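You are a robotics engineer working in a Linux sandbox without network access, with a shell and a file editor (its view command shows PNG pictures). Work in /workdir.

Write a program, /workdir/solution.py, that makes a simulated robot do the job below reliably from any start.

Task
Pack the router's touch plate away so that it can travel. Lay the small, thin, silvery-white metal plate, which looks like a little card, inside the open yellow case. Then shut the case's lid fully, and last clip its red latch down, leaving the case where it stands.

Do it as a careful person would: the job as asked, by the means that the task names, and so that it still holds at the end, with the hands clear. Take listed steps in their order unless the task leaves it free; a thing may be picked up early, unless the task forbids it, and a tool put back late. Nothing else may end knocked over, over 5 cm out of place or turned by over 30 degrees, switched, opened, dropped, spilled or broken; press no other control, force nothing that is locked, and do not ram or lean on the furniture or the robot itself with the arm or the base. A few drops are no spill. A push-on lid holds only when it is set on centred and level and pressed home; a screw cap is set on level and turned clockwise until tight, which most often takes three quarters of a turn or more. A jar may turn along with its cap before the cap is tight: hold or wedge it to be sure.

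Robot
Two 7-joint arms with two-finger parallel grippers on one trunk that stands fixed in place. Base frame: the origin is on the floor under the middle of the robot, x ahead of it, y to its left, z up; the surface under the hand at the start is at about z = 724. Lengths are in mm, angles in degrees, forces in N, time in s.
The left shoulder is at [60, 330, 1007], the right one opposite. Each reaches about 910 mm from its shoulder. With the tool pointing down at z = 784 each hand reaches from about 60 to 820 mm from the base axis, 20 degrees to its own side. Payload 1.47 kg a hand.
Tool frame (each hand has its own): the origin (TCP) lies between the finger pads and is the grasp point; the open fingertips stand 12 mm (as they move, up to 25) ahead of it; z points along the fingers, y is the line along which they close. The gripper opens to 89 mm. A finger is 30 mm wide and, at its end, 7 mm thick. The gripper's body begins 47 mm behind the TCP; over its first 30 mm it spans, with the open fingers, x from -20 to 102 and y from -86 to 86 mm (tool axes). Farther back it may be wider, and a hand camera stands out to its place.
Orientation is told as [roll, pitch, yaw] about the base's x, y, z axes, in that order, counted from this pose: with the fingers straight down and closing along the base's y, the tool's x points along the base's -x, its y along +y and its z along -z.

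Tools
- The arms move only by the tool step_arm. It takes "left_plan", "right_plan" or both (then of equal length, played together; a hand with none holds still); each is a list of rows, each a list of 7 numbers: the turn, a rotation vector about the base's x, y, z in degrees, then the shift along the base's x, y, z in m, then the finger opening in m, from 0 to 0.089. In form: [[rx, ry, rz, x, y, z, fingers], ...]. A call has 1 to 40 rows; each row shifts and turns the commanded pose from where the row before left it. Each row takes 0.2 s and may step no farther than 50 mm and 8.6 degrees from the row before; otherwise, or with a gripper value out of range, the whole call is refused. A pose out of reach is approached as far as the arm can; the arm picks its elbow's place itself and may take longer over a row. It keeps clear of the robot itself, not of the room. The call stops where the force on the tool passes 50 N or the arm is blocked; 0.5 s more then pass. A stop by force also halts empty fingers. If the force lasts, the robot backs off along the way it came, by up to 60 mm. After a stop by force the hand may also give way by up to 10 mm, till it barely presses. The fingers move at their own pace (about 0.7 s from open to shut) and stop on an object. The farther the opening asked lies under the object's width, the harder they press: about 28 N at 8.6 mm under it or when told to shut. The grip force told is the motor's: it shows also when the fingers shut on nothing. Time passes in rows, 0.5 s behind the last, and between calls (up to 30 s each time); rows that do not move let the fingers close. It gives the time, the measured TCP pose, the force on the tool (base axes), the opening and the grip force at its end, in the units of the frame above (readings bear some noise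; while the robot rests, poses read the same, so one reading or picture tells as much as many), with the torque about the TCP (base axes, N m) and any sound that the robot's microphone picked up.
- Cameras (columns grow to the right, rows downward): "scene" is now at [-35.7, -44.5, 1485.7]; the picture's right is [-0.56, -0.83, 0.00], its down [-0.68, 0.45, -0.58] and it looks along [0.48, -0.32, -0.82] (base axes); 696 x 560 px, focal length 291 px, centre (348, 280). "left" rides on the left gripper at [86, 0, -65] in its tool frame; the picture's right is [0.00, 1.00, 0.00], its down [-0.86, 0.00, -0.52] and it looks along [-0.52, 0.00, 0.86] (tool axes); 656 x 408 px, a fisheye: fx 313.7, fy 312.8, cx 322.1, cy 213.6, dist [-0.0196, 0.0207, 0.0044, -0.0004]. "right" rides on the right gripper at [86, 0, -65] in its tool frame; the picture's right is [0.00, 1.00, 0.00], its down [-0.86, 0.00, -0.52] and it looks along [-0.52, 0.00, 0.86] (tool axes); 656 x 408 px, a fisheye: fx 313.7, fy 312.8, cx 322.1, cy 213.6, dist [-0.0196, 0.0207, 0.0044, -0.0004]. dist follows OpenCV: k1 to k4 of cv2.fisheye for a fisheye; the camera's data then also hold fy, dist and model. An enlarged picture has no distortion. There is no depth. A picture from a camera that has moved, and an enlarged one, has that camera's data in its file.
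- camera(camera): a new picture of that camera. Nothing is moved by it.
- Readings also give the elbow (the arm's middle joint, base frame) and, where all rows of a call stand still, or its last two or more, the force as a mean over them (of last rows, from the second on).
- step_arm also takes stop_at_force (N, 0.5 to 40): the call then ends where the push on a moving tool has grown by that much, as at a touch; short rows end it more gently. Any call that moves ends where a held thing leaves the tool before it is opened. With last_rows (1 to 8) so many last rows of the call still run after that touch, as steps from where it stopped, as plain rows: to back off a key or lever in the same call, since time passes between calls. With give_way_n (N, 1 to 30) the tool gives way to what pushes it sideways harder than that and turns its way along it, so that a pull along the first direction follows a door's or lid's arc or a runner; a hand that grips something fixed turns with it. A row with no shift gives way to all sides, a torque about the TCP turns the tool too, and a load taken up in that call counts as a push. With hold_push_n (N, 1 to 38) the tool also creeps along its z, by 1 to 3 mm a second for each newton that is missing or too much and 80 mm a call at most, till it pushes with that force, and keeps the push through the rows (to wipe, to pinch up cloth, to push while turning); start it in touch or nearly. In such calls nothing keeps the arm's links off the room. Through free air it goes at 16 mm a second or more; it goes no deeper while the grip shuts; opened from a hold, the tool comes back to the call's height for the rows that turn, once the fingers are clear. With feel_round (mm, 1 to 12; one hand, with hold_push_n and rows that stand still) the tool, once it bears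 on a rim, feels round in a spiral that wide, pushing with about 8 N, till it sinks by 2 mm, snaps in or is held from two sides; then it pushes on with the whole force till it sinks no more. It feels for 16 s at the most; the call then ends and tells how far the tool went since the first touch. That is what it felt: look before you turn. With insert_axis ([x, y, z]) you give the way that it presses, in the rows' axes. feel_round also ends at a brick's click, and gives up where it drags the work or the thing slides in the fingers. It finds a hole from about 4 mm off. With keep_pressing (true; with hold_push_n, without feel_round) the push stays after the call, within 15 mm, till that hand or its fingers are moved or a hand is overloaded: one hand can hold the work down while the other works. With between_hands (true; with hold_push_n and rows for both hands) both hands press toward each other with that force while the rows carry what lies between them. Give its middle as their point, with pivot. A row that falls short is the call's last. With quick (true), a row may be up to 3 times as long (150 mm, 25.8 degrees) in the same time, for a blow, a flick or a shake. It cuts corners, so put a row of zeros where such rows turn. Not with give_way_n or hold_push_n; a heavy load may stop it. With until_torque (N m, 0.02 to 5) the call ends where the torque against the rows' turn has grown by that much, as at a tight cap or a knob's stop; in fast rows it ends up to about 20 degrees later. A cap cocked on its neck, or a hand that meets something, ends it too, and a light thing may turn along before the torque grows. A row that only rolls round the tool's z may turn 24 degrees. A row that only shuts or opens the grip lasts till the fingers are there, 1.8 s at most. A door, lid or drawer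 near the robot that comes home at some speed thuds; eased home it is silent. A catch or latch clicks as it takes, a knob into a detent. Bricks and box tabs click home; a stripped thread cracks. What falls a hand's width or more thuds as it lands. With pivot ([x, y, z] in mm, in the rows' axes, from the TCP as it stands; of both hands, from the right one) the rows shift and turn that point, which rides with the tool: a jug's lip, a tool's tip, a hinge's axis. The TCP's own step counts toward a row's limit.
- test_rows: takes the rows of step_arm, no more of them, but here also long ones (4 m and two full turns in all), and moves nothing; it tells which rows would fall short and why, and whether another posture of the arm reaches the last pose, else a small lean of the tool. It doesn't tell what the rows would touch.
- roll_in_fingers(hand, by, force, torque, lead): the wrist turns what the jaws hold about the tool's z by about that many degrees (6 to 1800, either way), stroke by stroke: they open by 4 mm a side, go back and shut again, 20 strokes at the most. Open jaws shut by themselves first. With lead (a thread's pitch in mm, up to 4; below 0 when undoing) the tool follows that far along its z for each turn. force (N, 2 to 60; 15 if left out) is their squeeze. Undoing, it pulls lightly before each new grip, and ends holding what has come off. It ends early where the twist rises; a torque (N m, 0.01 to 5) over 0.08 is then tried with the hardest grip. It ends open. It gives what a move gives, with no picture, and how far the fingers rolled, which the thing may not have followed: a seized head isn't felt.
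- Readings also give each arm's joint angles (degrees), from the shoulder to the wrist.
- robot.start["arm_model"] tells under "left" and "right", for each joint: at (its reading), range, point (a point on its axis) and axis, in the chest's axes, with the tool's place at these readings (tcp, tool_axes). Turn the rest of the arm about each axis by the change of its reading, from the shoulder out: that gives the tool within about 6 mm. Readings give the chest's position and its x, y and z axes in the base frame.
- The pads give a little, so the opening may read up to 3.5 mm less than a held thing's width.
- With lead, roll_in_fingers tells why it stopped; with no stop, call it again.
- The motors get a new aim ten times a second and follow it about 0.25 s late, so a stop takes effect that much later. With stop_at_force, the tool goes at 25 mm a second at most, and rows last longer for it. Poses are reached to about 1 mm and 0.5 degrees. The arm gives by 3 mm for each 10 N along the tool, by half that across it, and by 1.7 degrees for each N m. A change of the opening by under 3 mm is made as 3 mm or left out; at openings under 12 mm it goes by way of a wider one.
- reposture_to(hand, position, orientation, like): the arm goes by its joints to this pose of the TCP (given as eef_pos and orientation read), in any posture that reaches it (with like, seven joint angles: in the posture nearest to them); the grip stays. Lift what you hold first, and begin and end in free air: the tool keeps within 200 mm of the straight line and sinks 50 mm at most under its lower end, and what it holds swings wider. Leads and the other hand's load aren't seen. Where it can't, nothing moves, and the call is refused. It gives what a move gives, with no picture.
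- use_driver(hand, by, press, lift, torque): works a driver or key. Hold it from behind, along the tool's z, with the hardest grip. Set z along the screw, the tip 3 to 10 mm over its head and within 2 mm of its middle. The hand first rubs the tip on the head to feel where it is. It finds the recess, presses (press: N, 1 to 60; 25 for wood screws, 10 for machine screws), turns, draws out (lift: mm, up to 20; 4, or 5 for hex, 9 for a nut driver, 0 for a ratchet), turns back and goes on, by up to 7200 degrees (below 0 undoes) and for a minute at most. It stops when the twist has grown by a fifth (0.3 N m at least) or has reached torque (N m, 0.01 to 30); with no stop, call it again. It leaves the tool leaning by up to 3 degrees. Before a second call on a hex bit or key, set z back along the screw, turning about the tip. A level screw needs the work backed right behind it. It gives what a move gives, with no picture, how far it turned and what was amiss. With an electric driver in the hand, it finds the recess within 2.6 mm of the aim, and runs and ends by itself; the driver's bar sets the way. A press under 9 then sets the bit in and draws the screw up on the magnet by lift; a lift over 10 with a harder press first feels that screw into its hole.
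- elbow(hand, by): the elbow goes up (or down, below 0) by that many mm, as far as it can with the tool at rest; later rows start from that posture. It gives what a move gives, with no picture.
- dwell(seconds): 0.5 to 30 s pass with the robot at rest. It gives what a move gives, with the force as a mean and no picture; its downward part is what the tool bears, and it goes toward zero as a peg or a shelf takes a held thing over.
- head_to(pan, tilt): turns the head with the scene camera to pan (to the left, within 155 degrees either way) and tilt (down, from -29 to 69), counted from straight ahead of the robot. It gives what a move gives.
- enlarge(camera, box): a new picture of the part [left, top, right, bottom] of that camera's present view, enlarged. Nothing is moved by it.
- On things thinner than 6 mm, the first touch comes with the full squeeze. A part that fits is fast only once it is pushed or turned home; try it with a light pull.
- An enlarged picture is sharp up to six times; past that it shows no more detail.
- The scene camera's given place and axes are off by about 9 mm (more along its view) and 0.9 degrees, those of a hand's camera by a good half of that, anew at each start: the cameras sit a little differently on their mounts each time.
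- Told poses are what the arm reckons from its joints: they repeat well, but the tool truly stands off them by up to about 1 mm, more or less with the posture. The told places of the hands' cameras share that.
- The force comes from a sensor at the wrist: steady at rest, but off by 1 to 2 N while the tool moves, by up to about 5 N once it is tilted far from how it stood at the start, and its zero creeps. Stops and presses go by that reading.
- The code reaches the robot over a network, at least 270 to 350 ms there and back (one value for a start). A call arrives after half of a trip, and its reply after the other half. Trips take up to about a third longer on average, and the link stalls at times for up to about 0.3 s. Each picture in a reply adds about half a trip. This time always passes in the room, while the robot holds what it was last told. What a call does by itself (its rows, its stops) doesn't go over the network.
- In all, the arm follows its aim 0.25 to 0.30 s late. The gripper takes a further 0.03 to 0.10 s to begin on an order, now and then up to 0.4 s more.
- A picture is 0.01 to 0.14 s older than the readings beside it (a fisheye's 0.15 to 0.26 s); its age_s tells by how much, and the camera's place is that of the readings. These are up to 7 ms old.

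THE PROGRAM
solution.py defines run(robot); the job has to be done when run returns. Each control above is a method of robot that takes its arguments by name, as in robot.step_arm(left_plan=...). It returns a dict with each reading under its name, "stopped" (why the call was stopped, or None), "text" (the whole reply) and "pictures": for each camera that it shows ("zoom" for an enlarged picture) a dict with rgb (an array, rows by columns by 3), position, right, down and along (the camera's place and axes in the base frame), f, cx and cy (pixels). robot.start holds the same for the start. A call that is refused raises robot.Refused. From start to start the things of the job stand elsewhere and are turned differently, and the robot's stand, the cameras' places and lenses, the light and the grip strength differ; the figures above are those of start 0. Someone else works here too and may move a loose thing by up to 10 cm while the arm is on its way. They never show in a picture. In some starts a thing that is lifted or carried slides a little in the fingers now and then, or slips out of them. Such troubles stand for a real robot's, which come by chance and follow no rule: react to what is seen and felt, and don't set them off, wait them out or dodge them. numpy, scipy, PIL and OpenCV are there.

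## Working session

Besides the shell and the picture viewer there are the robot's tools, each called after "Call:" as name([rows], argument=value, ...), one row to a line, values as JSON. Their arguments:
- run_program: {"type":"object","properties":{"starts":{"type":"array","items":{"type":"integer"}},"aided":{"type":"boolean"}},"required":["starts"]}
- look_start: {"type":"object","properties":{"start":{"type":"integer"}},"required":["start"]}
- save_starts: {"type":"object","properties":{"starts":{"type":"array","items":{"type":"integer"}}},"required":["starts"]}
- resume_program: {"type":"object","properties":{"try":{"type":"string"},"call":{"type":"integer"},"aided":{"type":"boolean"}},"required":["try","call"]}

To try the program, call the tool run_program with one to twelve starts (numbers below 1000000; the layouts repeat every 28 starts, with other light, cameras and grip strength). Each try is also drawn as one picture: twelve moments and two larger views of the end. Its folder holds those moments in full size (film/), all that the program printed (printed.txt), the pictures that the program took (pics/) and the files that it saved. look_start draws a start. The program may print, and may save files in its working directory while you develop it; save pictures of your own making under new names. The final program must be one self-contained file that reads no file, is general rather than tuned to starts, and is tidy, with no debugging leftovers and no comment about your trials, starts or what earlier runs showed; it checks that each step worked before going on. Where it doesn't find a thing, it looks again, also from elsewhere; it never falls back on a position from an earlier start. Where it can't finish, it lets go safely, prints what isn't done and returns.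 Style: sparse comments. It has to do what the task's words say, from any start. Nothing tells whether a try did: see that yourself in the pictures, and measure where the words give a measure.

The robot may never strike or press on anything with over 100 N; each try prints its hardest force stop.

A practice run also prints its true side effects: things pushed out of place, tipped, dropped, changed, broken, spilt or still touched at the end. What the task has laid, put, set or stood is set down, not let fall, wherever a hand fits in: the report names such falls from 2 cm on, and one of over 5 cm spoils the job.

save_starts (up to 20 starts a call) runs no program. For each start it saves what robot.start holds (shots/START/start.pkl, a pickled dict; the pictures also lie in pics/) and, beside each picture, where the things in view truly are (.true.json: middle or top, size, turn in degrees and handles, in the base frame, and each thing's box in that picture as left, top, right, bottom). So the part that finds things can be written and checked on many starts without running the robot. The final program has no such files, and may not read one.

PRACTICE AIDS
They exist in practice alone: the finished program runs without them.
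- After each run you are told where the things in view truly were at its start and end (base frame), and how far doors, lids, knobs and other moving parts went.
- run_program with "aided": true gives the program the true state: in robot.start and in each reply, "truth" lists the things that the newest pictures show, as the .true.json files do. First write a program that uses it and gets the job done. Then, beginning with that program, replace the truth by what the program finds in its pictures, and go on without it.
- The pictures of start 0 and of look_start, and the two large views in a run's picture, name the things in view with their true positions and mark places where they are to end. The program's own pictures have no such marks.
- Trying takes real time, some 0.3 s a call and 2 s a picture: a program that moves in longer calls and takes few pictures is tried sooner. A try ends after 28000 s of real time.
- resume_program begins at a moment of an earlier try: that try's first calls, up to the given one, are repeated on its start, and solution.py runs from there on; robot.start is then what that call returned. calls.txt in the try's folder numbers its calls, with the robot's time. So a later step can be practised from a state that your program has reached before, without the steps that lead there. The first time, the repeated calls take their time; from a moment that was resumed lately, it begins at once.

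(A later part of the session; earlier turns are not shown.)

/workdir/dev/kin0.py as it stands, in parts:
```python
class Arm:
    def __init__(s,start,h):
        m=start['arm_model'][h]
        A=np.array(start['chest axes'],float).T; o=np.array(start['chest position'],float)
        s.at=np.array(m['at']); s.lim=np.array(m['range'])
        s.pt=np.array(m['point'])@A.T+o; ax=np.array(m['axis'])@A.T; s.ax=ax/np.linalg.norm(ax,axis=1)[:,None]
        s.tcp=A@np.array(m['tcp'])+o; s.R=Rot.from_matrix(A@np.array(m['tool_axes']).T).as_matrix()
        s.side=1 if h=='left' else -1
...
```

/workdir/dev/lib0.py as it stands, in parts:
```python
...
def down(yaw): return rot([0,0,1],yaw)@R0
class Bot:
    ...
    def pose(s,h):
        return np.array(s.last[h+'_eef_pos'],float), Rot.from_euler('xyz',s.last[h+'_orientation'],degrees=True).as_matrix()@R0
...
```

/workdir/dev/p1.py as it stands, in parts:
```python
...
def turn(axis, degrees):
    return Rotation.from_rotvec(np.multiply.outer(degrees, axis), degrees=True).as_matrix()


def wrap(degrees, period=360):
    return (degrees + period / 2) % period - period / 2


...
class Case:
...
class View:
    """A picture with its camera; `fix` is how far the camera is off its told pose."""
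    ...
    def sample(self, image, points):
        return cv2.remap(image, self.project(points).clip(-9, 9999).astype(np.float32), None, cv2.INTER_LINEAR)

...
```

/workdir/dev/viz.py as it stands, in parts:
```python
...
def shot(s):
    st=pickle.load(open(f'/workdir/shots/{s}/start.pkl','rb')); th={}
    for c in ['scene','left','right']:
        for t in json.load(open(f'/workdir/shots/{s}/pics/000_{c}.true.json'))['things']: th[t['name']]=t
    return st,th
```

View /workdir/tmp/m.png

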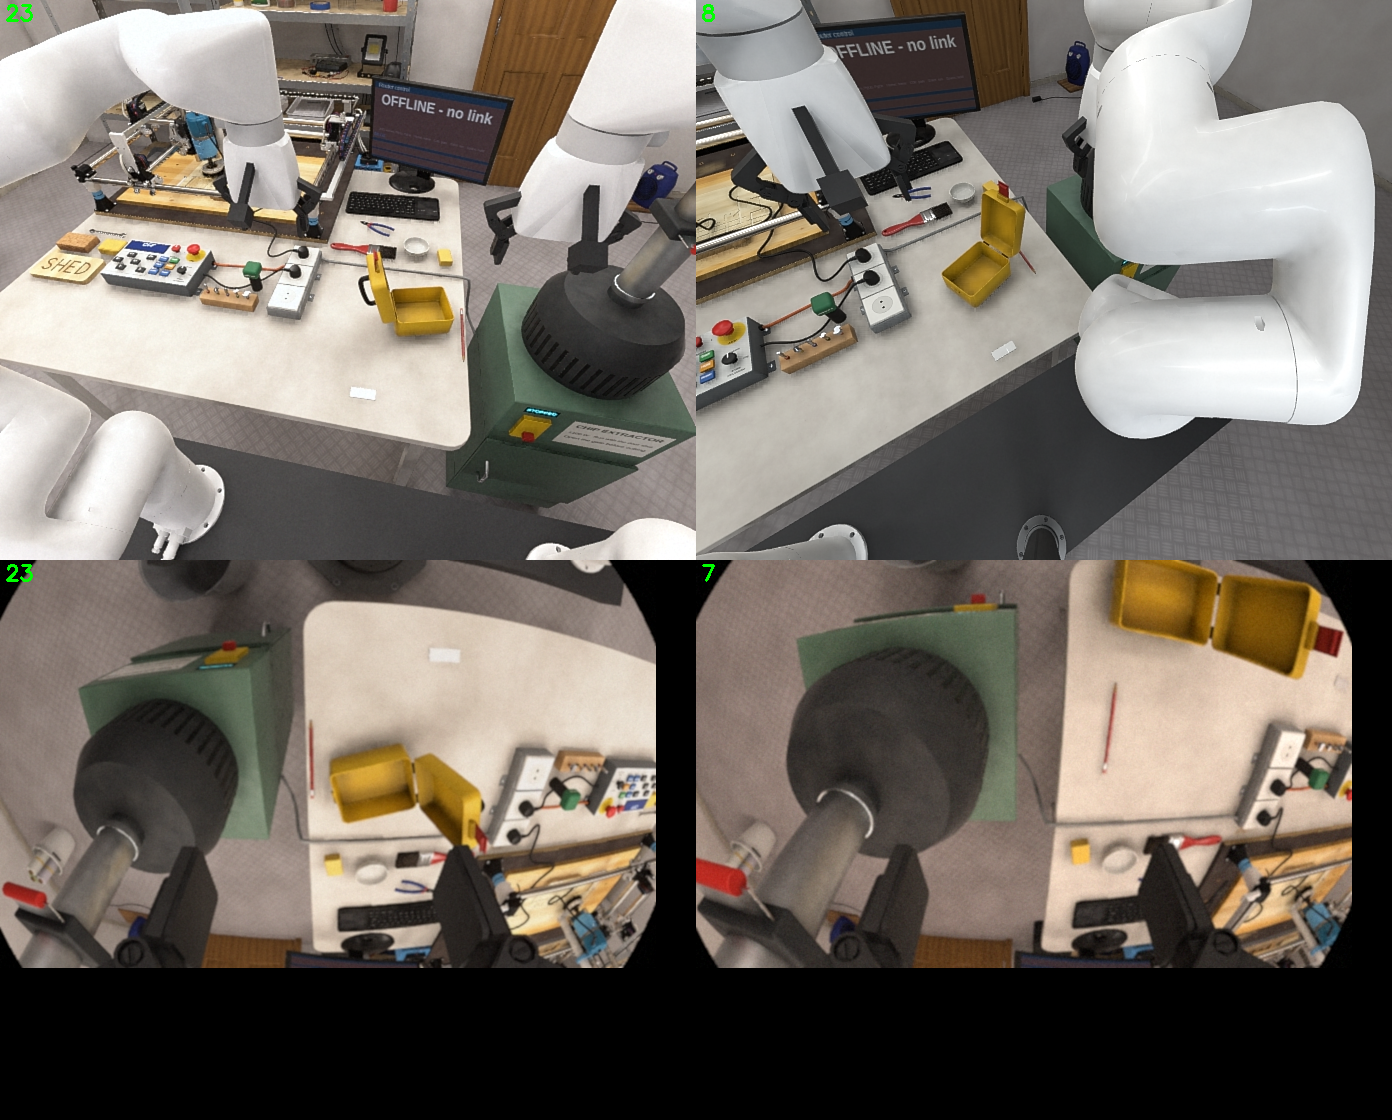

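```bash
cd /workdir && cat > dev/p1b.py <<'E'


def level_grid(middle, span, height, step):
    offsets = np.arange(-span / 2, span / 2 + 1e-6, step)
    return np.stack(np.broadcast_arrays(middle[0] + offsets, middle[1] + offsets[:, None], height), -1)


def find_plates(view, grid, step):
    """Pale, plate-sized rectangles on a level grid: (score, x, y, yaw), best first."""
    size, length, width = len(grid), PLATE_LENGTH / step, PLATE_WIDTH / step
    flat = view.sample(view.rgb, grid)
    light = flat.max(-1) > 70
    layers = np.dstack([light & (flat.min(-1) > 0.55 * flat.max(-1)), light]).astype(np.float32)
    flat = np.log(flat + 20)

    def box(image, wide, high):
        return cv2.blur(image, (int(wide) | 1, int(high) | 1))

    def shifted(image, dx, dy):
        return cv2.warpAffine(image, np.float32([[1, 0, dx], [0, 1, dy]]), (size, size))

    def norm(image):
        return np.sqrt(cv2.transform(image * image, np.full((1, 3), 1 / 3)))

    best, best_yaw = np.zeros((size, size), np.float32), np.zeros((size, size))
    for yaw in np.arange(0.0, 180, 4):
        rotation = cv2.getRotationMatrix2D(((size - 1) / 2,) * 2, yaw, 1)
        image = cv2.warpAffine(flat, rotation, (size, size))
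        dx, dy = (cv2.Sobel(image, cv2.CV_32F, *order, scale=1 / (8 * step)) for order in ((1, 0), (0, 1)))
        strength = np.hypot(norm(dx), norm(dy))
        contrast = 0.004 + cv2.dilate(strength, np.ones((int(6 / step) | 1,) * 2))
        slack = np.ones(int(3 / step) | 1)
        sides = cv2.dilate(norm(box(dy / contrast[..., None], 0.27 * length, 0)), slack[:, None])
        ends = cv2.dilate(norm(box(dx / contrast[..., None], 0, 0.75 * width)), slack[None])
        edges = [shifted(sides, s * 0.3 * length, t * width / 2) for s in (-1, 0, 1) for t in (-1, 1)]
        edges += 2 * [shifted(ends, s * length / 2, 0) for s in (-1, 1)]
        onward = [shifted(sides, s * 0.73 * length, t * width / 2) for s in (-1, 1) for t in (-1, 1)]
        onward += [shifted(ends, s * length / 2, t * 1.1 * width) for s in (-1, 1) for t in (-1, 1)]
        inside = box(strength / contrast, 0.8 * length, 0.4 * width)
        pale, light = cv2.split(cv2.warpAffine(layers, rotation, (size, size)))
        score = np.mean(np.sqrt(edges), 0) ** 2 - 0.7 * np.mean(onward, 0) - 0.4 * inside
        score *= box(pale, 0.8 * length, 0.6 * width) * box(light, 1.25 * length, 1.6 * width) ** 2
        score = cv2.warpAffine(score, rotation, (size, size), flags=cv2.WARP_INVERSE_MAP | cv2.INTER_LINEAR)
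        best_yaw[score > best] = yaw
        best = np.maximum(best, score)
    rows, cols = np.nonzero((best == cv2.dilate(best, np.ones((int(width) | 1,) * 2))) & (best > 0.2))
    return sorted(zip(best[rows, cols], *grid[rows, cols, :2].T, best_yaw[rows, cols]), reverse=True)


def spot_plates(views, middle, span, height, step):
    """Sightings merged over the views: (evidence, position, yaw), best first."""
    grid = level_grid(middle, span, height, step)
    found = np.array([(*plate, np.linalg.norm(view.origin - [*plate[1:3], height]))
                      for view in views for plate in find_plates(view, grid, step)[:8]]).reshape(-1, 5)
    plates = []
    for _, x, y, yaw, _ in found:
        same = found[(np.hypot(*(found[:, 1:3] - [x, y]).T) < 18) & (abs(wrap(found[:, 3] - yaw, 180)) < 13)]
        weights = (same[:, 0] - 0.2) / same[:, 4] ** 2
        place = np.r_[np.average(same[:, 1:3], 0, weights), height]
        if ((AREA[:, 0] < place[:2]) & (place[:2] < AREA[:, 1])).all():
            yaw += np.average(wrap(same[:, 3] - yaw, 180), 0, weights)
            plates.append(((same[:, 0] - 0.2).sum(), place, yaw))
    return sorted(plates, key=lambda plate: -plate[0])


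class Clutter:
    """A map of where no camera sees bare table."""
    STEP = 10.0

    def __init__(self, views):
        self.grid = level_grid(AREA.mean(1), 1600, TABLE + 25, self.STEP)
        bare = []
        for view in views:
            flat = view.sample(view.rgb, self.grid)
            bright = np.percentile(flat.max(-1)[50:110, 50:110], 80)
            table = (flat.min(-1) > 0.62 * flat.max(-1)) & (flat.max(-1) > 0.62 * bright)
            bare.append(cv2.erode(table.astype(np.float32), np.ones((3, 3))))
        self.map = cv2.GaussianBlur(1 - np.max(bare, 0), (0, 0), 1)

    def at(self, points):
        cells = np.round((points[..., :2] - self.grid[0, 0, :2]) / self.STEP).astype(int).clip(0, len(self.map) - 1)
        return self.map[cells[..., 1], cells[..., 0]]
E
cat > dev/p2.py <<'E'


DOWN = np.diag([-1.0, 1.0, -1.0])
TRAVEL_HEIGHT, GATE_RADIUS = TABLE + 350, 220.0
MAST = np.array([[0, 0, z, 60] for z in range(800, 1500, 80)])


def tip_length(opening):
    """How far the fingertips stand ahead of the TCP."""
    return np.interp(opening, [0, 25, 40, 60, 89], [24.5, 24.9, 24.4, 20.8, 12])


def hand_spheres(opening):
    """The gripper, camera and wrist as (x, y, z, radius) in the tool frame; the fingertips come first."""
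    half, tip = opening / 2, tip_length(opening)
    pairs = [(8, half + 4, tip - 7, 7), (-8, half + 4, tip - 7, 7), (6, half + 7, tip - 26, 11),
             (-6, half + 7, tip - 26, 11), (0, half + 12, -22, 15), (0, 26 + 0.8 * half, -37, 16),
             (0, 44 + 0.67 * half, -54, 17), (0, 26, -78, 33), (0, 18, -112, 44), (-32, 16, -105, 29),
             (82, 8, -67, 26)]
    singles = [(45, 0, -70, 28), (0, 0, -160, 50), (0, 0, -205, 52)]
    return np.array([(x, s * y, z, r) for x, y, z, r in pairs for s in (-1, 1)] + singles)


def box_distance(points, low, high):
    beyond = np.maximum(np.subtract(low, points), points - high)
    return np.linalg.norm(np.maximum(beyond, 0), axis=-1) + np.minimum(beyond.max(-1), 0)


def case_distance(case, lid, points):
    local = case.local(points)
    on_lid = (local - HINGE) @ turn(Y, lid).T
    parts = [np.maximum(box_distance(local, (-75, -60, 0), (75, 60, 63)), -box_distance(local, (-72, -57, 3), (72, 57, 999))),
             box_distance(on_lid, (2, -60, 0), (153, 60, 36)), box_distance(on_lid, (22, -7, 36), (133, 7, 68))]
    if lid > 0:
        parts.append(box_distance(on_lid, (153, -17, 4), (199, 17, 22)))
    return np.min(parts, 0)


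class Arm:
    """Kinematics for many postures at once."""

    def __init__(self, start, hand):
        model = start["arm_model"][hand]
        chest, origin = np.array(start["chest axes"], float), np.array(start["chest position"], float)
        self.zero, self.limits = np.array(model["at"], float), np.array(model["range"], float)
        self.limits[3, 1] = 160  # the elbow is straight here
        self.points, self.tcp = (np.array(model[key]) @ chest + origin for key in ("point", "tcp"))
        self.axes = np.array(model["axis"]) @ chest
        self.axes /= np.linalg.norm(self.axes, axis=1, keepdims=True)
        self.tool = Rotation.from_matrix((np.array(model["tool_axes"]) @ chest).T).as_matrix()
        self.shoulder, self.side = self.points[0], np.sign(self.points[0, 1])

    def forward(self, joints):
        rotation, shift, points, axes = np.tile(np.eye(3), (len(joints), 1, 1)), 0, [], []
        for point, axis, angles in zip(self.points, self.axes, (joints - self.zero).T):
            points.append(rotation @ point + shift)
            axes.append(rotation @ axis)
            rotation = rotation @ turn(axis, angles)
            shift = points[-1] - rotation @ point
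        return rotation @ self.tcp + shift, rotation @ self.tool, np.stack(points, 1), np.stack(axes, 1)

    def solve(self, positions, rotations, joints, rounds):
        """Postures near the given ones with the elbow kept on top, and how far they miss in mm."""
        for _ in range(rounds):
            tcp, tool, points, axes = self.forward(joints)
            error = np.c_[(positions - tcp) / 300, np.cross(tool, rotations, axis=1).sum(2) / 2]
            jacobian = np.dstack([np.cross(axes, tcp[:, None] - points) / 300, axes])
            normal = jacobian @ jacobian.transpose(0, 2, 1) + np.diag([1e-3, 1e-3, 0.02, 1e-3, 1e-3, 1e-3, 1e-3])
            step = np.degrees(np.linalg.solve(normal, jacobian @ error[..., None])[..., 0])
            joints = (joints + step / np.maximum(1, abs(step).max(1, keepdims=True) / 25)).clip(*self.limits.T)
        return joints, 300 * np.linalg.norm(error, axis=1)

    def upright(self, positions, rotations):
        """The plain elbow-up postures for poses with the tool straight down."""
        bearing, heading = (np.degrees(np.arctan2(v[:, 1], v[:, 0])) for v in (positions - self.shoulder, rotations[:, :, 0]))
        joints = np.tile([0.0, -30, 0, 60, 0, 90, 0], (len(positions), 1))
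        joints[:, 0], joints[:, 6] = -self.side * bearing, self.side * wrap(heading - bearing)
        return self.solve(positions, rotations, joints, 10)[0]

    def spheres(self, joints, opening):
        tcp, tool, points, _ = self.forward(joints)
        hand, along = hand_spheres(opening), np.linspace(0, 1, 5)[:, None]
        links = [points[:, [a]] * (1 - along) + points[:, [b]] * along for a, b in ((0, 3), (3, 5))]
        centres = np.concatenate([tcp[:, None] + hand[:, :3] @ tool.transpose(0, 2, 1), *links], 1)
        return centres, np.r_[hand[:, 3], np.full(9, 75), 62]

    def gate(self, position, rotation):
        """A pose high and near the shoulder from which to reach out to the given one."""
        bearing = (position - self.shoulder) * [1, 1, 0]
        place = self.shoulder * [1, 1, 0] + GATE_RADIUS * bearing / np.linalg.norm(bearing) + TRAVEL_HEIGHT * Z
        twist = rotation @ DOWN
        return place, turn(Z, np.degrees(np.arctan2(twist[1, 0] - twist[0, 1], twist[0, 0] + twist[1, 1]))) @ DOWN

    def way_in(self, position, rotation, standoff, height=TRAVEL_HEIGHT - 25):
        """The gate, a pose overhead, and a pose `standoff` back along the tool."""
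        back = position - standoff * rotation[:, 2]
        over = np.r_[back[:2], max(back[2], height)]
        wrist = over - 247 * rotation[:, 2] - self.shoulder
        over[:2] -= wrist[:2] * max(0, 1 - np.sqrt(max(680 ** 2 - wrist[2] ** 2, 1)) / np.linalg.norm(wrist[:2]))
        return [self.gate(over, rotation), (over, rotation), (back, rotation)]


def way_costs(arm, ways, opening, case, lids, clutter, others, joints=None):
    """What each way costs in strain and nearness (inf: impassable), and the postures at its poses."""
    positions, rotations = (np.array([[pose[i] for pose in way] for way in ways]) for i in (0, 1))
    lids = np.broadcast_to(lids, positions.shape[1])
    joints = arm.upright(positions[:, 0], rotations[:, 0]) if joints is None else np.tile(joints, (len(ways), 1))
    costs, postures = np.zeros(len(ways)), [joints.copy()]
    for k in range(len(lids) - 1):
        live = np.flatnonzero(np.isfinite(costs))
        if not len(live):
            break
        shift = positions[live, k + 1] - positions[live, k]
        spin = Rotation.from_matrix(rotations[live, k + 1] @ rotations[live, k].transpose(0, 2, 1)).as_rotvec()
        length = np.maximum(np.linalg.norm(shift, axis=1), 150 * np.linalg.norm(spin, axis=1))
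        worst, steps = np.zeros(len(live)), int(length.max() / 30) + 1
        for t in np.arange(1, steps + 1) / steps:
            rotation = Rotation.from_rotvec(t * spin).as_matrix() @ rotations[live, k]
            posture, miss = arm.solve(positions[live, k] + t * shift, rotation, joints[live], 5)
            centres, radii = arm.spheres(posture, opening)
            gap = case_distance(case, lids[k] + t * (lids[k + 1] - lids[k]), centres) - radii
            gap[:, :8] += 8  # the fingers are meant to come close
            apart = np.linalg.norm(centres[:, 12:, None] - others[:, :3], axis=-1) - radii[12:, None] - others[:, 3]
            gap, apart = gap.min(1), apart.min((1, 2))
            slack = np.minimum(posture - arm.limits[:, 0], arm.limits[:, 1] - posture).min(1)
            swing = abs(posture - joints[live]).max(1)
            low = ((TABLE + 115 - centres[..., 2] + radii) / 40).clip(0.03, 1)
            cost = (3 * np.exp(-gap / 8) + 3 * np.exp(-apart / 25) + 4 * np.exp(-slack / 8) + (swing / 30) ** 2
                    + 0.5 * (low * clutter.at(centres))[:, :-10].sum(1))
            cost[(miss > 2) | (gap < 0) | (apart < 0) | (slack < 3)] = np.inf
            worst, joints[live] = np.maximum(worst, cost), posture
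        costs[live] += worst + length / 400
        postures.append(joints.copy())
    return costs, np.stack(postures, 1)


def pinch(place, yaw, opening, height):
    """The hand upright with its fingertips at a height over a place."""
    return np.r_[place[:2], height + tip_length(opening)], turn(Z, yaw) @ DOWN


def carry_way(case, start, detour, depth, yaw):
    """From a pose by a waypoint to over the case, then down onto its floor."""
    table = case.origin[2]
    end, turned = case.at([depth, 0, 0]), case.yaw + yaw
    heading = np.degrees(np.arctan2(-start[1][1, 0], -start[1][0, 0]))
    via = (start[0] + end) / 2 if detour is None else case.at(turn(Z, detour) @ [190, 0, 0] - [30, 0, 0])
    return [start, pinch(via, heading + wrap(turned - heading) / 2, 25, table + CARRY_HEIGHT),
            pinch(end, turned, 25, table + CARRY_HEIGHT), pinch(end, turned, 25, table + 4)]


def handle_pose(case, lid, facing, pitch, lean):
    """The hand on the lid's handle, its fingers closing across the bar."""
    rotation = case.axes @ turn(Y, -lid) @ turn(X, lean) @ turn(Y, pitch) @ turn(Z, facing) @ DOWN
    return case.on_lid([98, 0, 60.5], lid) - 15 * rotation[:, 2], rotation


def poke_pose(case, end, point, twist, pitch, lean):
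    """The shut hand at one end of the case (1: latch, -1: hinge), its foremost tip at a point."""
    rotation = case.axes @ turn(Z, 90 + 90 * end) @ turn(X, lean) @ turn(Y, -pitch) @ turn(Z, twist) @ DOWN
    inward = -end * case.axes[:, 0] @ rotation
    tip = np.r_[np.tanh(8 * inward[:2]) * [15, 7], tip_length(0)]
    return case.at(point) - rotation @ tip, rotation


CARRY_HEIGHT = 85.0
CARRIES = list(itertools.product([None, *range(-120, 121, 40)], (5, 25), range(0, 360, 30)))
HANDLE_GRIPS = list(itertools.product((0, 180), range(10, 91, 10), (-24, -12, 0, 12, 24)))
POKES = list(itertools.product((-60, -30, 0, 30, 60), (8, 15, 25), (-20, -10, 0, 10, 20)))
E
cat > dev/t_plan.py <<'E'
import sys,time; sys.path.insert(0,'/workdir/dev'); sys.path.insert(0,'/workdir')
exec(''.join(open(f'/workdir/dev/{f}.py').read() for f in ('p1','p1b','p2')))
import viz
np.set_printoptions(suppress=True,precision=0,linewidth=170)
def park(arm):
    return arm.shoulder*[1,1,0]+turn(Z,45*arm.side)@[GATE_RADIUS,0,TRAVEL_HEIGHT], turn(Z,-60*arm.side)@DOWN
def body(arm,q,o=89):
    c,r=arm.spheres(q[None],o); return np.vstack([np.c_[c[0],r][12:],MAST])
maps=[]
for s in range(int(sys.argv[1]),int(sys.argv[2])):
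    st,th=viz.shot(s); T=th['yellow case']; case=Case(*T['top'][:2],T['yaw'],105)
    cl=Clutter([View(c,st['pictures'][c]) for c in CAMERAS]); maps.append(cl.map)
    arms={h:Arm(st,h) for h in HANDS}; other={'left':'right','right':'left'}
    pq={h:arms[h].upright(*(x[None] for x in park(arms[h])))[0] for h in HANDS}
    ob={h:body(arms[other[h]],pq[other[h]]) for h in HANDS}
    P=th['aluminium touch plate']; t=time.time(); print('== ',s,np.array(T['top'][:2]),T['yaw'])
    out=''
    for h in HANDS:
        arm=arms[h]
        for dy in (0,180):
            g=pinch(np.array(P['centre']),P['yaw']+dy,44,724)
            w=arm.way_in(*g,CARRY_HEIGHT)+[g]
            c,q=way_costs(arm,[w],44,case,105,cl,ob[h])
            if np.isfinite(c[0]):
                c2,q2=way_costs(arm,[carry_way(case,w[2],*o) for o in CARRIES],36,case,105,cl,ob[h],q[0,2]); k=c2.argmin()
                out+=f' {h[0]}{dy} {c[0]:.1f}+{c2[k]:.1f} {CARRIES[k]};'
    print('  plate',out,round(time.time()-t,1))
    for a,b in ((105,73),(73,0.01)):
        out=''; t=time.time()
        for h in HANDS:
            arm=arms[h]; ways=[]
            for o in HANDLE_GRIPS:
                arc=[handle_pose(case,l,*o) for l in np.linspace(a,b,4)]
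                ways.append(arm.way_in(*arc[0],70)+arc+arm.way_in(*arc[-1],70)[::-1])
            c,q=way_costs(arm,ways,44,case,[a]*3+list(np.linspace(a,b,4))+[b]*3,cl,ob[h]); k=c.argmin()
            out+=f' {h[0]} {c[k]:.1f} {HANDLE_GRIPS[k]} n={np.isfinite(c).sum()};'
        print('  lid',a,out,round(time.time()-t,1))
    out='';t=time.time()
    for h in HANDS:
        arm=arms[h]; ways=[]
        for o in POKES:
            g=poke_pose(case,-1,[-79,0,33],*o); ways.append(arm.way_in(*g,110,950)+[g])
        c,q=way_costs(arm,ways,0,case,0,cl,ob[h]); k=c.argmin()
        out+=f' back {h[0]} {c[k]:.1f} {POKES[k]} n={np.isfinite(c).sum()}'
        if np.isfinite(c[k]):
            a2=arms[other[h]]; ways=[]
            for o in POKES:
                g=poke_pose(case,1,[113,0,100],*o); ways.append(a2.way_in(*g,40,950)+[g,poke_pose(case,1,[105,0,48],*o),poke_pose(case,1,[85,0,38],*o)])
            c2,q2=way_costs(a2,ways,0,case,0,cl,body(arm,q[k,-1],0)); k2=c2.argmin()
            out+=f' push {c2[k2]:.1f} {POKES[k2]} n={np.isfinite(c2).sum()};'
    print('  latch',out,round(time.time()-t,1))
print(pq)
while len(maps)%7: maps.append(maps[0]*0)
cv2.imwrite(f'/workdir/tmp/m{sys.argv[1]}.png',(np.vstack([np.hstack(maps[i:i+7]) for i in range(0,len(maps),7)])*255).astype(np.uint8))
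E
export OMP_NUM_THREADS=1; (python3 dev/t_plan.py 14 28 > tmp/b.txt 2>&1 &) ; python3 dev/t_plan.py 0 14; sleep 15; cat tmp/b.txt
```

```text
==  0 [ 394. -252.] 157.0
  plate  l0 2.0+15.0 (None, 25, 210); l180 2.5+14.8 (None, 5, 90); r180 2.6+19.1 (-80, 5, 90); 1.3
  lid 105  l inf (0, 10, -24) n=0; r 9.6 (0, 70, 0) n=10; 0.4
  lid 73  l inf (0, 10, -24) n=0; r 16.4 (0, 30, 24) n=1; 0.4
  latch  back l inf (-60, 8, -20) n=0 back r 10.4 (0, 15, 20) n=47 push 6.0 (-30, 25, -20) n=27; 0.4
==  1 [399.  -3.] -58.0
  plate  l0 4.4+15.5 (-40, 25, 210); l180 2.6+15.1 (-40, 25, 150); 0.7
  lid 105  l inf (0, 10, -24) n=0; r 13.9 (0, 80, 0) n=5; 0.3
  lid 73  l inf (0, 10, -24) n=0; r 8.7 (0, 50, 0) n=35; 0.5
  latch  back l 10.8 (0, 15, -20) n=8 push 2.9 (30, 25, 10) n=59; back r 9.3 (-30, 25, -10) n=47 push inf (-60, 8, -20) n=0; 0.6
==  2 [311.  42.] 122.0
  plate  r180 2.8+15.1 (-40, 25, 150); 0.7
  lid 105  l 13.1 (0, 80, 0) n=3; r 5.9 (0, 20, 0) n=63; 0.5
  lid 73  l inf (0, 10, -24) n=0; r 8.3 (0, 10, 12) n=30; 0.5
  latch  back l 10.4 (0, 15, -20) n=47 push inf (-60, 8, -20) n=0; back r 10.6 (-30, 25, 10) n=39 push inf (-60, 8, -20) n=0; 0.5
==  3 [620. -92.] -119.0
  plate  l0 2.8+15.6 (None, 25, 210); l180 2.8+16.4 (None, 5, 270); r0 2.2+15.2 (-80, 25, 210); r180 2.2+16.0 (-80, 5, 90); 1.9
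  lid 105  l 9.8 (180, 20, 24) n=12; r inf (0, 10, -24) n=0; 0.5
  lid 73  l 8.9 (180, 10, 12) n=16; r 15.1 (0, 80, 0) n=3; 0.8
  latch  back l 10.8 (30, 25, 20) n=27 push 2.5 (30, 25, 20) n=49; back r 11.0 (0, 8, 10) n=6 push inf (-60, 8, -20) n=0; 0.9
==  4 [348. -23.] -37.0
  plate  r180 6.6+16.5 (120, 25, 210); 0.6
  lid 105  l inf (0, 10, -24) n=0; r inf (0, 10, -24) n=0; 0.3
  lid 73  l inf (0, 10, -24) n=0; r 10.3 (0, 70, -12) n=20; 0.5
  latch  back l 13.6 (0, 8, 10) n=4 push 2.2 (-30, 25, 20) n=59; back r 10.5 (0, 15, -20) n=31 push inf (-60, 8, -20) n=0; 0.5
==  5 [ 575. -247.] -139.0
  plate  l0 4.6+inf (None, 5, 0); l180 4.6+inf (None, 5, 0); r0 9.6+16.9 (-40, 25, 210); r180 4.4+15.7 (-80, 25, 210); 1.3
  lid 105  l inf (0, 10, -24) n=0; r inf (0, 10, -24) n=0; 0.4
  lid 73  l inf (0, 10, -24) n=0; r 13.9 (0, 70, -12) n=7; 0.5
  latch  back l 9.3 (0, 15, 20) n=6 push 3.6 (0, 15, 20) n=37; back r 9.0 (0, 15, 20) n=17 push inf (-60, 8, -20) n=0; 0.6
==  6 [ 358. -114.] -121.0
  plate  r0 3.5+22.3 (-80, 5, 60); r180 3.0+20.5 (-120, 5, 60); 0.8
  lid 105  l 6.6 (180, 30, 0) n=63; r 11.9 (0, 80, 0) n=4; 0.5
  lid 73  l 8.3 (0, 10, 0) n=26; r inf (0, 10, -24) n=0; 0.4
  latch  back l 9.0 (30, 25, 10) n=47 push inf (-60, 8, -20) n=0; back r 8.2 (30, 25, 20) n=47 push inf (-60, 8, -20) n=0; 0.4
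==  7 [ 272. -260.] -94.0
  plate  r0 3.1+inf (None, 5, 0); r180 4.9+inf (None, 5, 0); 0.9
  lid 105  l 8.4 (0, 10, -24) n=32; r 6.7 (0, 40, 0) n=45; 0.5
  lid 73  l 18.7 (180, 10, 0) n=2; r 13.4 (0, 10, -24) n=4; 0.5
  latch  back l 9.4 (0, 25, -20) n=25 push 25.6 (60, 25, 20) n=1; back r 8.8 (30, 25, -20) n=33 push inf (-60, 8, -20) n=0; 0.5
==  8 [ 486. -148.] 111.0
  plate  l0 3.7+15.7 (0, 25, 150); l180 4.7+15.4 (40, 25, 150); 0.7
  lid 105  l inf (0, 10, -24) n=0; r 6.5 (180, 40, 0) n=51; 0.4
  lid 73  l inf (0, 10, -24) n=0; r 7.1 (0, 20, 0) n=59; 0.5
  latch  back l inf (-60, 8, -20) n=0 back r 8.5 (0, 25, -20) n=47 push 2.8 (0, 15, -10) n=33; 0.4
==  9 [ 593. -303.] 90.0
  plate  l0 8.0+inf (None, 5, 0); 0.4
  lid 105  l inf (0, 10, -24) n=0; r 7.2 (180, 40, 0) n=41; 0.5
  lid 73  l inf (0, 10, -24) n=0; r 7.1 (180, 40, 0) n=55; 0.6
  latch  back l inf (-60, 8, -20) n=0 back r 7.9 (-30, 25, -20) n=47 push 2.4 (-30, 25, 0) n=34; 0.6
==  10 [ 572. -123.] 111.0
  plate  l0 4.6+16.4 (None, 5, 270); l180 2.6+15.6 (None, 25, 150); 0.7
  lid 105  l inf (0, 10, -24) n=0; r 6.8 (0, 50, 0) n=34; 0.5
  lid 73  l inf (0, 10, -24) n=0; r 7.3 (0, 20, 0) n=51; 0.6
  latch  back l inf (-60, 8, -20) n=0 back r 8.6 (0, 15, -20) n=45 push 8.8 (0, 25, -20) n=36; 0.4
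==  11 [442. -71.] -120.0
  plate  l0 3.5+15.4 (-40, 5, 270); l180 4.7+15.8 (-40, 25, 150); 0.7
  lid 105  l 6.4 (180, 40, 0) n=57; r inf (0, 10, -24) n=0; 0.5
  lid 73  l 7.6 (0, 10, 0) n=40; r inf (0, 10, -24) n=0; 0.5
  latch  back l 9.4 (-30, 25, 10) n=47 push 5.6 (0, 8, 20) n=15; back r 9.7 (0, 15, 20) n=38 push inf (-60, 8, -20) n=0; 0.5
==  12 [ 349. -139.] 175.0
  plate  l0 5.7+16.7 (None, 5, 270); l180 6.2+16.8 (None, 5, 90); r0 2.5+19.2 (-80, 5, 270); r180 2.7+19.2 (-80, 5, 90); 1.4
  lid 105  l inf (0, 10, -24) n=0; r 9.1 (0, 70, 0) n=10; 0.4
  lid 73  l 15.2 (0, 40, 24) n=4; r 16.1 (0, 30, 24) n=4; 0.5
  latch  back l 9.7 (0, 15, 20) n=25 push 16.1 (0, 8, -20) n=2; back r 9.6 (0, 15, 20) n=47 push 13.0 (0, 8, -10) n=9; 0.6
==  13 [ 624. -188.] 68.0
  plate  l0 2.3+inf (None, 5, 0); l180 2.3+inf (None, 5, 0); r0 2.0+15.1 (80, 25, 210); r180 2.2+15.2 (80, 25, 210); 1.6
  lid 105  l inf (0, 10, -24) n=0; r 5.8 (180, 30, 0) n=63; 0.7
  lid 73  l inf (0, 10, -24) n=0; r 7.4 (180, 20, 0) n=20; 0.6
  latch  back l inf (-60, 8, -20) n=0 back r 7.7 (-30, 25, -10) n=45 push 6.9 (0, 8, 20) n=28; 0.5
{'left': array([-45., -51.,   0., 139.,   0.,  92.,  75.]), 'right': array([-45., -51.,   0., 139.,  -0.,  92.,  75.])}
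==  14 [ 554. -179.] -86.0
  plate  l0 2.3+inf (None, 5, 0); l180 2.3+15.9 (-80, 5, 90); r0 2.3+18.0 (-80, 5, 60); r180 2.3+17.9 (-80, 5, 60); 1.8
  lid 105  l 7.0 (180, 30, 0) n=63; r 7.7 (0, 60, 12) n=18; 0.9
  lid 73  l 14.9 (180, 10, 24) n=2; r 7.3 (180, 30, 0) n=47; 0.9
  latch  back l 5.7 (30, 25, 20) n=42 push 2.8 (30, 25, 10) n=59; back r 5.1 (30, 25, 20) n=43 push inf (-60, 8, -20) n=0; 0.9
==  15 [ 374. -167.] -33.0
  plate  l0 2.4+16.5 (80, 5, 90); l180 9.5+17.3 (40, 25, 150); r0 3.6+18.6 (80, 25, 150); r180 3.7+18.2 (120, 25, 210); 1.7
  lid 105  l 18.3 (0, 80, 0) n=3; r 23.1 (0, 80, 0) n=3; 0.5
  lid 73  l inf (0, 10, -24) n=0; r 10.6 (0, 50, -12) n=24; 0.6
  latch  back l 10.8 (0, 8, 0) n=21 push 3.1 (30, 25, 0) n=59; back r 9.2 (0, 15, -20) n=20 push inf (-60, 8, -20) n=0; 0.5
==  16 [ 562. -254.] 72.0
  plate  l0 2.2+inf (None, 5, 0); l180 2.6+inf (None, 5, 0); r0 3.0+15.4 (None, 25, 210); r180 2.6+15.2 (40, 25, 210); 1.5
  lid 105  l inf (0, 10, -24) n=0; r 6.0 (0, 40, 0) n=63; 0.5
  lid 73  l inf (0, 10, -24) n=0; r 7.2 (180, 20, 0) n=46; 0.7
  latch  back l inf (-60, 8, -20) n=0 back r 8.7 (30, 25, 0) n=47 push 2.9 (30, 25, 20) n=38; 0.5
==  17 [309. -43.] 45.0
  plate  r0 3.3+16.3 (40, 25, 210); r180 2.9+15.8 (None, 25, 210); 0.8
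  lid 105  l inf (0, 10, -24) n=0; r inf (0, 10, -24) n=0; 0.2
  lid 73  l 12.6 (0, 70, 12) n=12; r inf (0, 10, -24) n=0; 0.3
  latch  back l 14.2 (0, 8, 10) n=14 push inf (-60, 8, -20) n=0; back r inf (-60, 8, -20) n=0 0.3
==  18 [304. -13.] 74.0
  plate  r0 3.1+15.7 (None, 25, 210); r180 4.6+16.3 (0, 25, 210); 0.7
  lid 105  l 19.8 (0, 80, 0) n=2; r inf (0, 10, -24) n=0; 0.4
  lid 73  l 12.2 (0, 50, 12) n=19; r inf (0, 10, -24) n=0; 0.4
  latch  back l 10.0 (30, 25, 20) n=34 push inf (-60, 8, -20) n=0; back r 13.5 (0, 8, 20) n=2 push 3.0 (30, 25, -20) n=36; 0.4
==  19 [ 510. -210.] -70.0
  plate  l0 4.4+inf (None, 5, 0); l180 4.3+inf (None, 5, 0); r0 2.6+inf (None, 5, 0); r180 2.4+inf (None, 5, 0); 1.2
  lid 105  l 9.8 (180, 30, -12) n=38; r 5.8 (0, 40, 0) n=53; 0.5
  lid 73  l inf (0, 10, -24) n=0; r 6.9 (0, 30, 0) n=62; 0.5
  latch  back l 7.2 (0, 25, 10) n=29 push 3.4 (0, 25, 0) n=59; back r 6.5 (30, 25, 10) n=47 push inf (-60, 8, -20) n=0; 0.5
==  20 [528. -84.] 110.0
  plate  l0 3.4+15.6 (None, 5, 270); l180 3.2+15.4 (None, 25, 150); 0.7
  lid 105  l inf (0, 10, -24) n=0; r 5.9 (0, 40, 0) n=49; 0.4
  lid 73  l 19.3 (0, 80, 0) n=2; r 7.0 (0, 20, 0) n=59; 0.7
  latch  back l 9.9 (0, 8, -20) n=2 push inf (-60, 8, -20) n=0; back r 7.9 (-30, 25, -20) n=47 push 7.6 (0, 8, 10) n=38; 0.6
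==  21 [468. -24.] -27.0
  plate  l0 4.8+16.8 (80, 5, 90); l180 5.0+17.1 (40, 5, 240); r0 5.5+16.9 (80, 5, 120); r180 5.8+16.9 (80, 25, 210); 1.2
  lid 105  l inf (0, 10, -24) n=0; r 12.8 (0, 80, 0) n=5; 0.3
  lid 73  l 21.3 (180, 10, 24) n=2; r 8.5 (0, 50, 0) n=30; 0.5
  latch  back l 8.5 (0, 25, 20) n=18 push 4.1 (30, 25, -10) n=51; back r 7.7 (0, 25, -20) n=47 push inf (-60, 8, -20) n=0; 0.5
==  22 [300. 128.] 166.0
  plate  r0 3.4+15.7 (-80, 5, 90); r180 6.6+16.1 (-80, 5, 300); 0.6
  lid 105  l 9.7 (0, 70, 0) n=10; r 9.1 (0, 20, -24) n=16; 0.4
  lid 73  l inf (0, 10, -24) n=0; r 10.6 (0, 10, -12) n=8; 0.4
  latch  back l 10.7 (0, 15, -20) n=47 push inf (-60, 8, -20) n=0; back r 10.5 (0, 15, -20) n=43 push inf (-60, 8, -20) n=0; 0.4
==  23 [592. -70.] -75.0
  plate  l0 2.8+15.5 (-80, 25, 210); l180 2.8+15.4 (-80, 25, 150); r0 2.3+15.5 (-80, 25, 210); r180 2.3+15.4 (-80, 25, 150); 1.2
  lid 105  l 6.5 (180, 30, 0) n=59; r 11.1 (0, 70, 24) n=1; 0.5
  lid 73  l 10.2 (180, 10, 12) n=4; r 8.3 (0, 50, 0) n=32; 0.5
  latch  back l 5.2 (30, 25, 10) n=42 push 5.1 (0, 8, 20) n=59; back r 5.0 (30, 25, 20) n=30 push inf (-60, 8, -20) n=0; 0.7
==  24 [ 586. -133.] 108.0
  plate  l0 6.3+16.4 (40, 5, 270); l180 4.7+15.9 (40, 25, 150); r180 4.7+15.8 (40, 25, 210); 1.8
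  lid 105  l inf (0, 10, -24) n=0; r 6.7 (0, 50, 0) n=36; 0.7
  lid 73  l inf (0, 10, -24) n=0; r 7.3 (0, 20, 0) n=48; 0.8
  latch  back l inf (-60, 8, -20) n=0 back r 8.4 (0, 25, -20) n=44 push 5.8 (0, 15, 10) n=46; 0.7
==  25 [ 372. -149.] 25.0
  plate  r0 3.5+17.5 (None, 25, 150); r180 3.5+17.6 (None, 25, 150); 1.1
  lid 105  l inf (0, 10, -24) n=0; r inf (0, 10, -24) n=0; 0.2
  lid 73  l 12.7 (0, 70, 0) n=7; r inf (0, 10, -24) n=0; 0.3
  latch  back l 14.1 (0, 8, 10) n=21 push 10.5 (-30, 25, -20) n=18; back r inf (-60, 8, -20) n=0 0.3
==  26 [ 535. -178.] 95.0
  plate  l0 3.0+15.6 (None, 25, 150); l180 3.0+15.8 (40, 25, 150); r0 2.4+14.9 (None, 25, 210); r180 2.3+15.4 (None, 25, 150); 1.5
  lid 105  l inf (0, 10, -24) n=0; r 6.1 (180, 40, 0) n=59; 0.5
  lid 73  l inf (0, 10, -24) n=0; r 7.1 (0, 20, 0) n=63; 0.6
  latch  back l inf (-60, 8, -20) n=0 back r 8.6 (30, 25, -10) n=47 push 8.4 (0, 8, -20) n=50; 0.4
==  27 [ 467. -118.] 111.0
  plate  0.1
  lid 105  l inf (0, 10, -24) n=0; r 5.9 (0, 20, 0) n=55; 0.5
  lid 73  l 21.3 (0, 80, 12) n=2; r 7.1 (0, 20, 0) n=61; 0.6
  latch  back l 11.3 (0, 8, -20) n=1 push inf (-60, 8, -20) n=0; back r 9.6 (30, 25, -20) n=47 push 5.0 (0, 15, 0) n=33; 0.5
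{'left': array([-45., -51.,  -0., 139.,  -0.,  92.,  75.]), 'right': array([-45., -51.,   0., 139.,   0.,  92.,  75.])}
```

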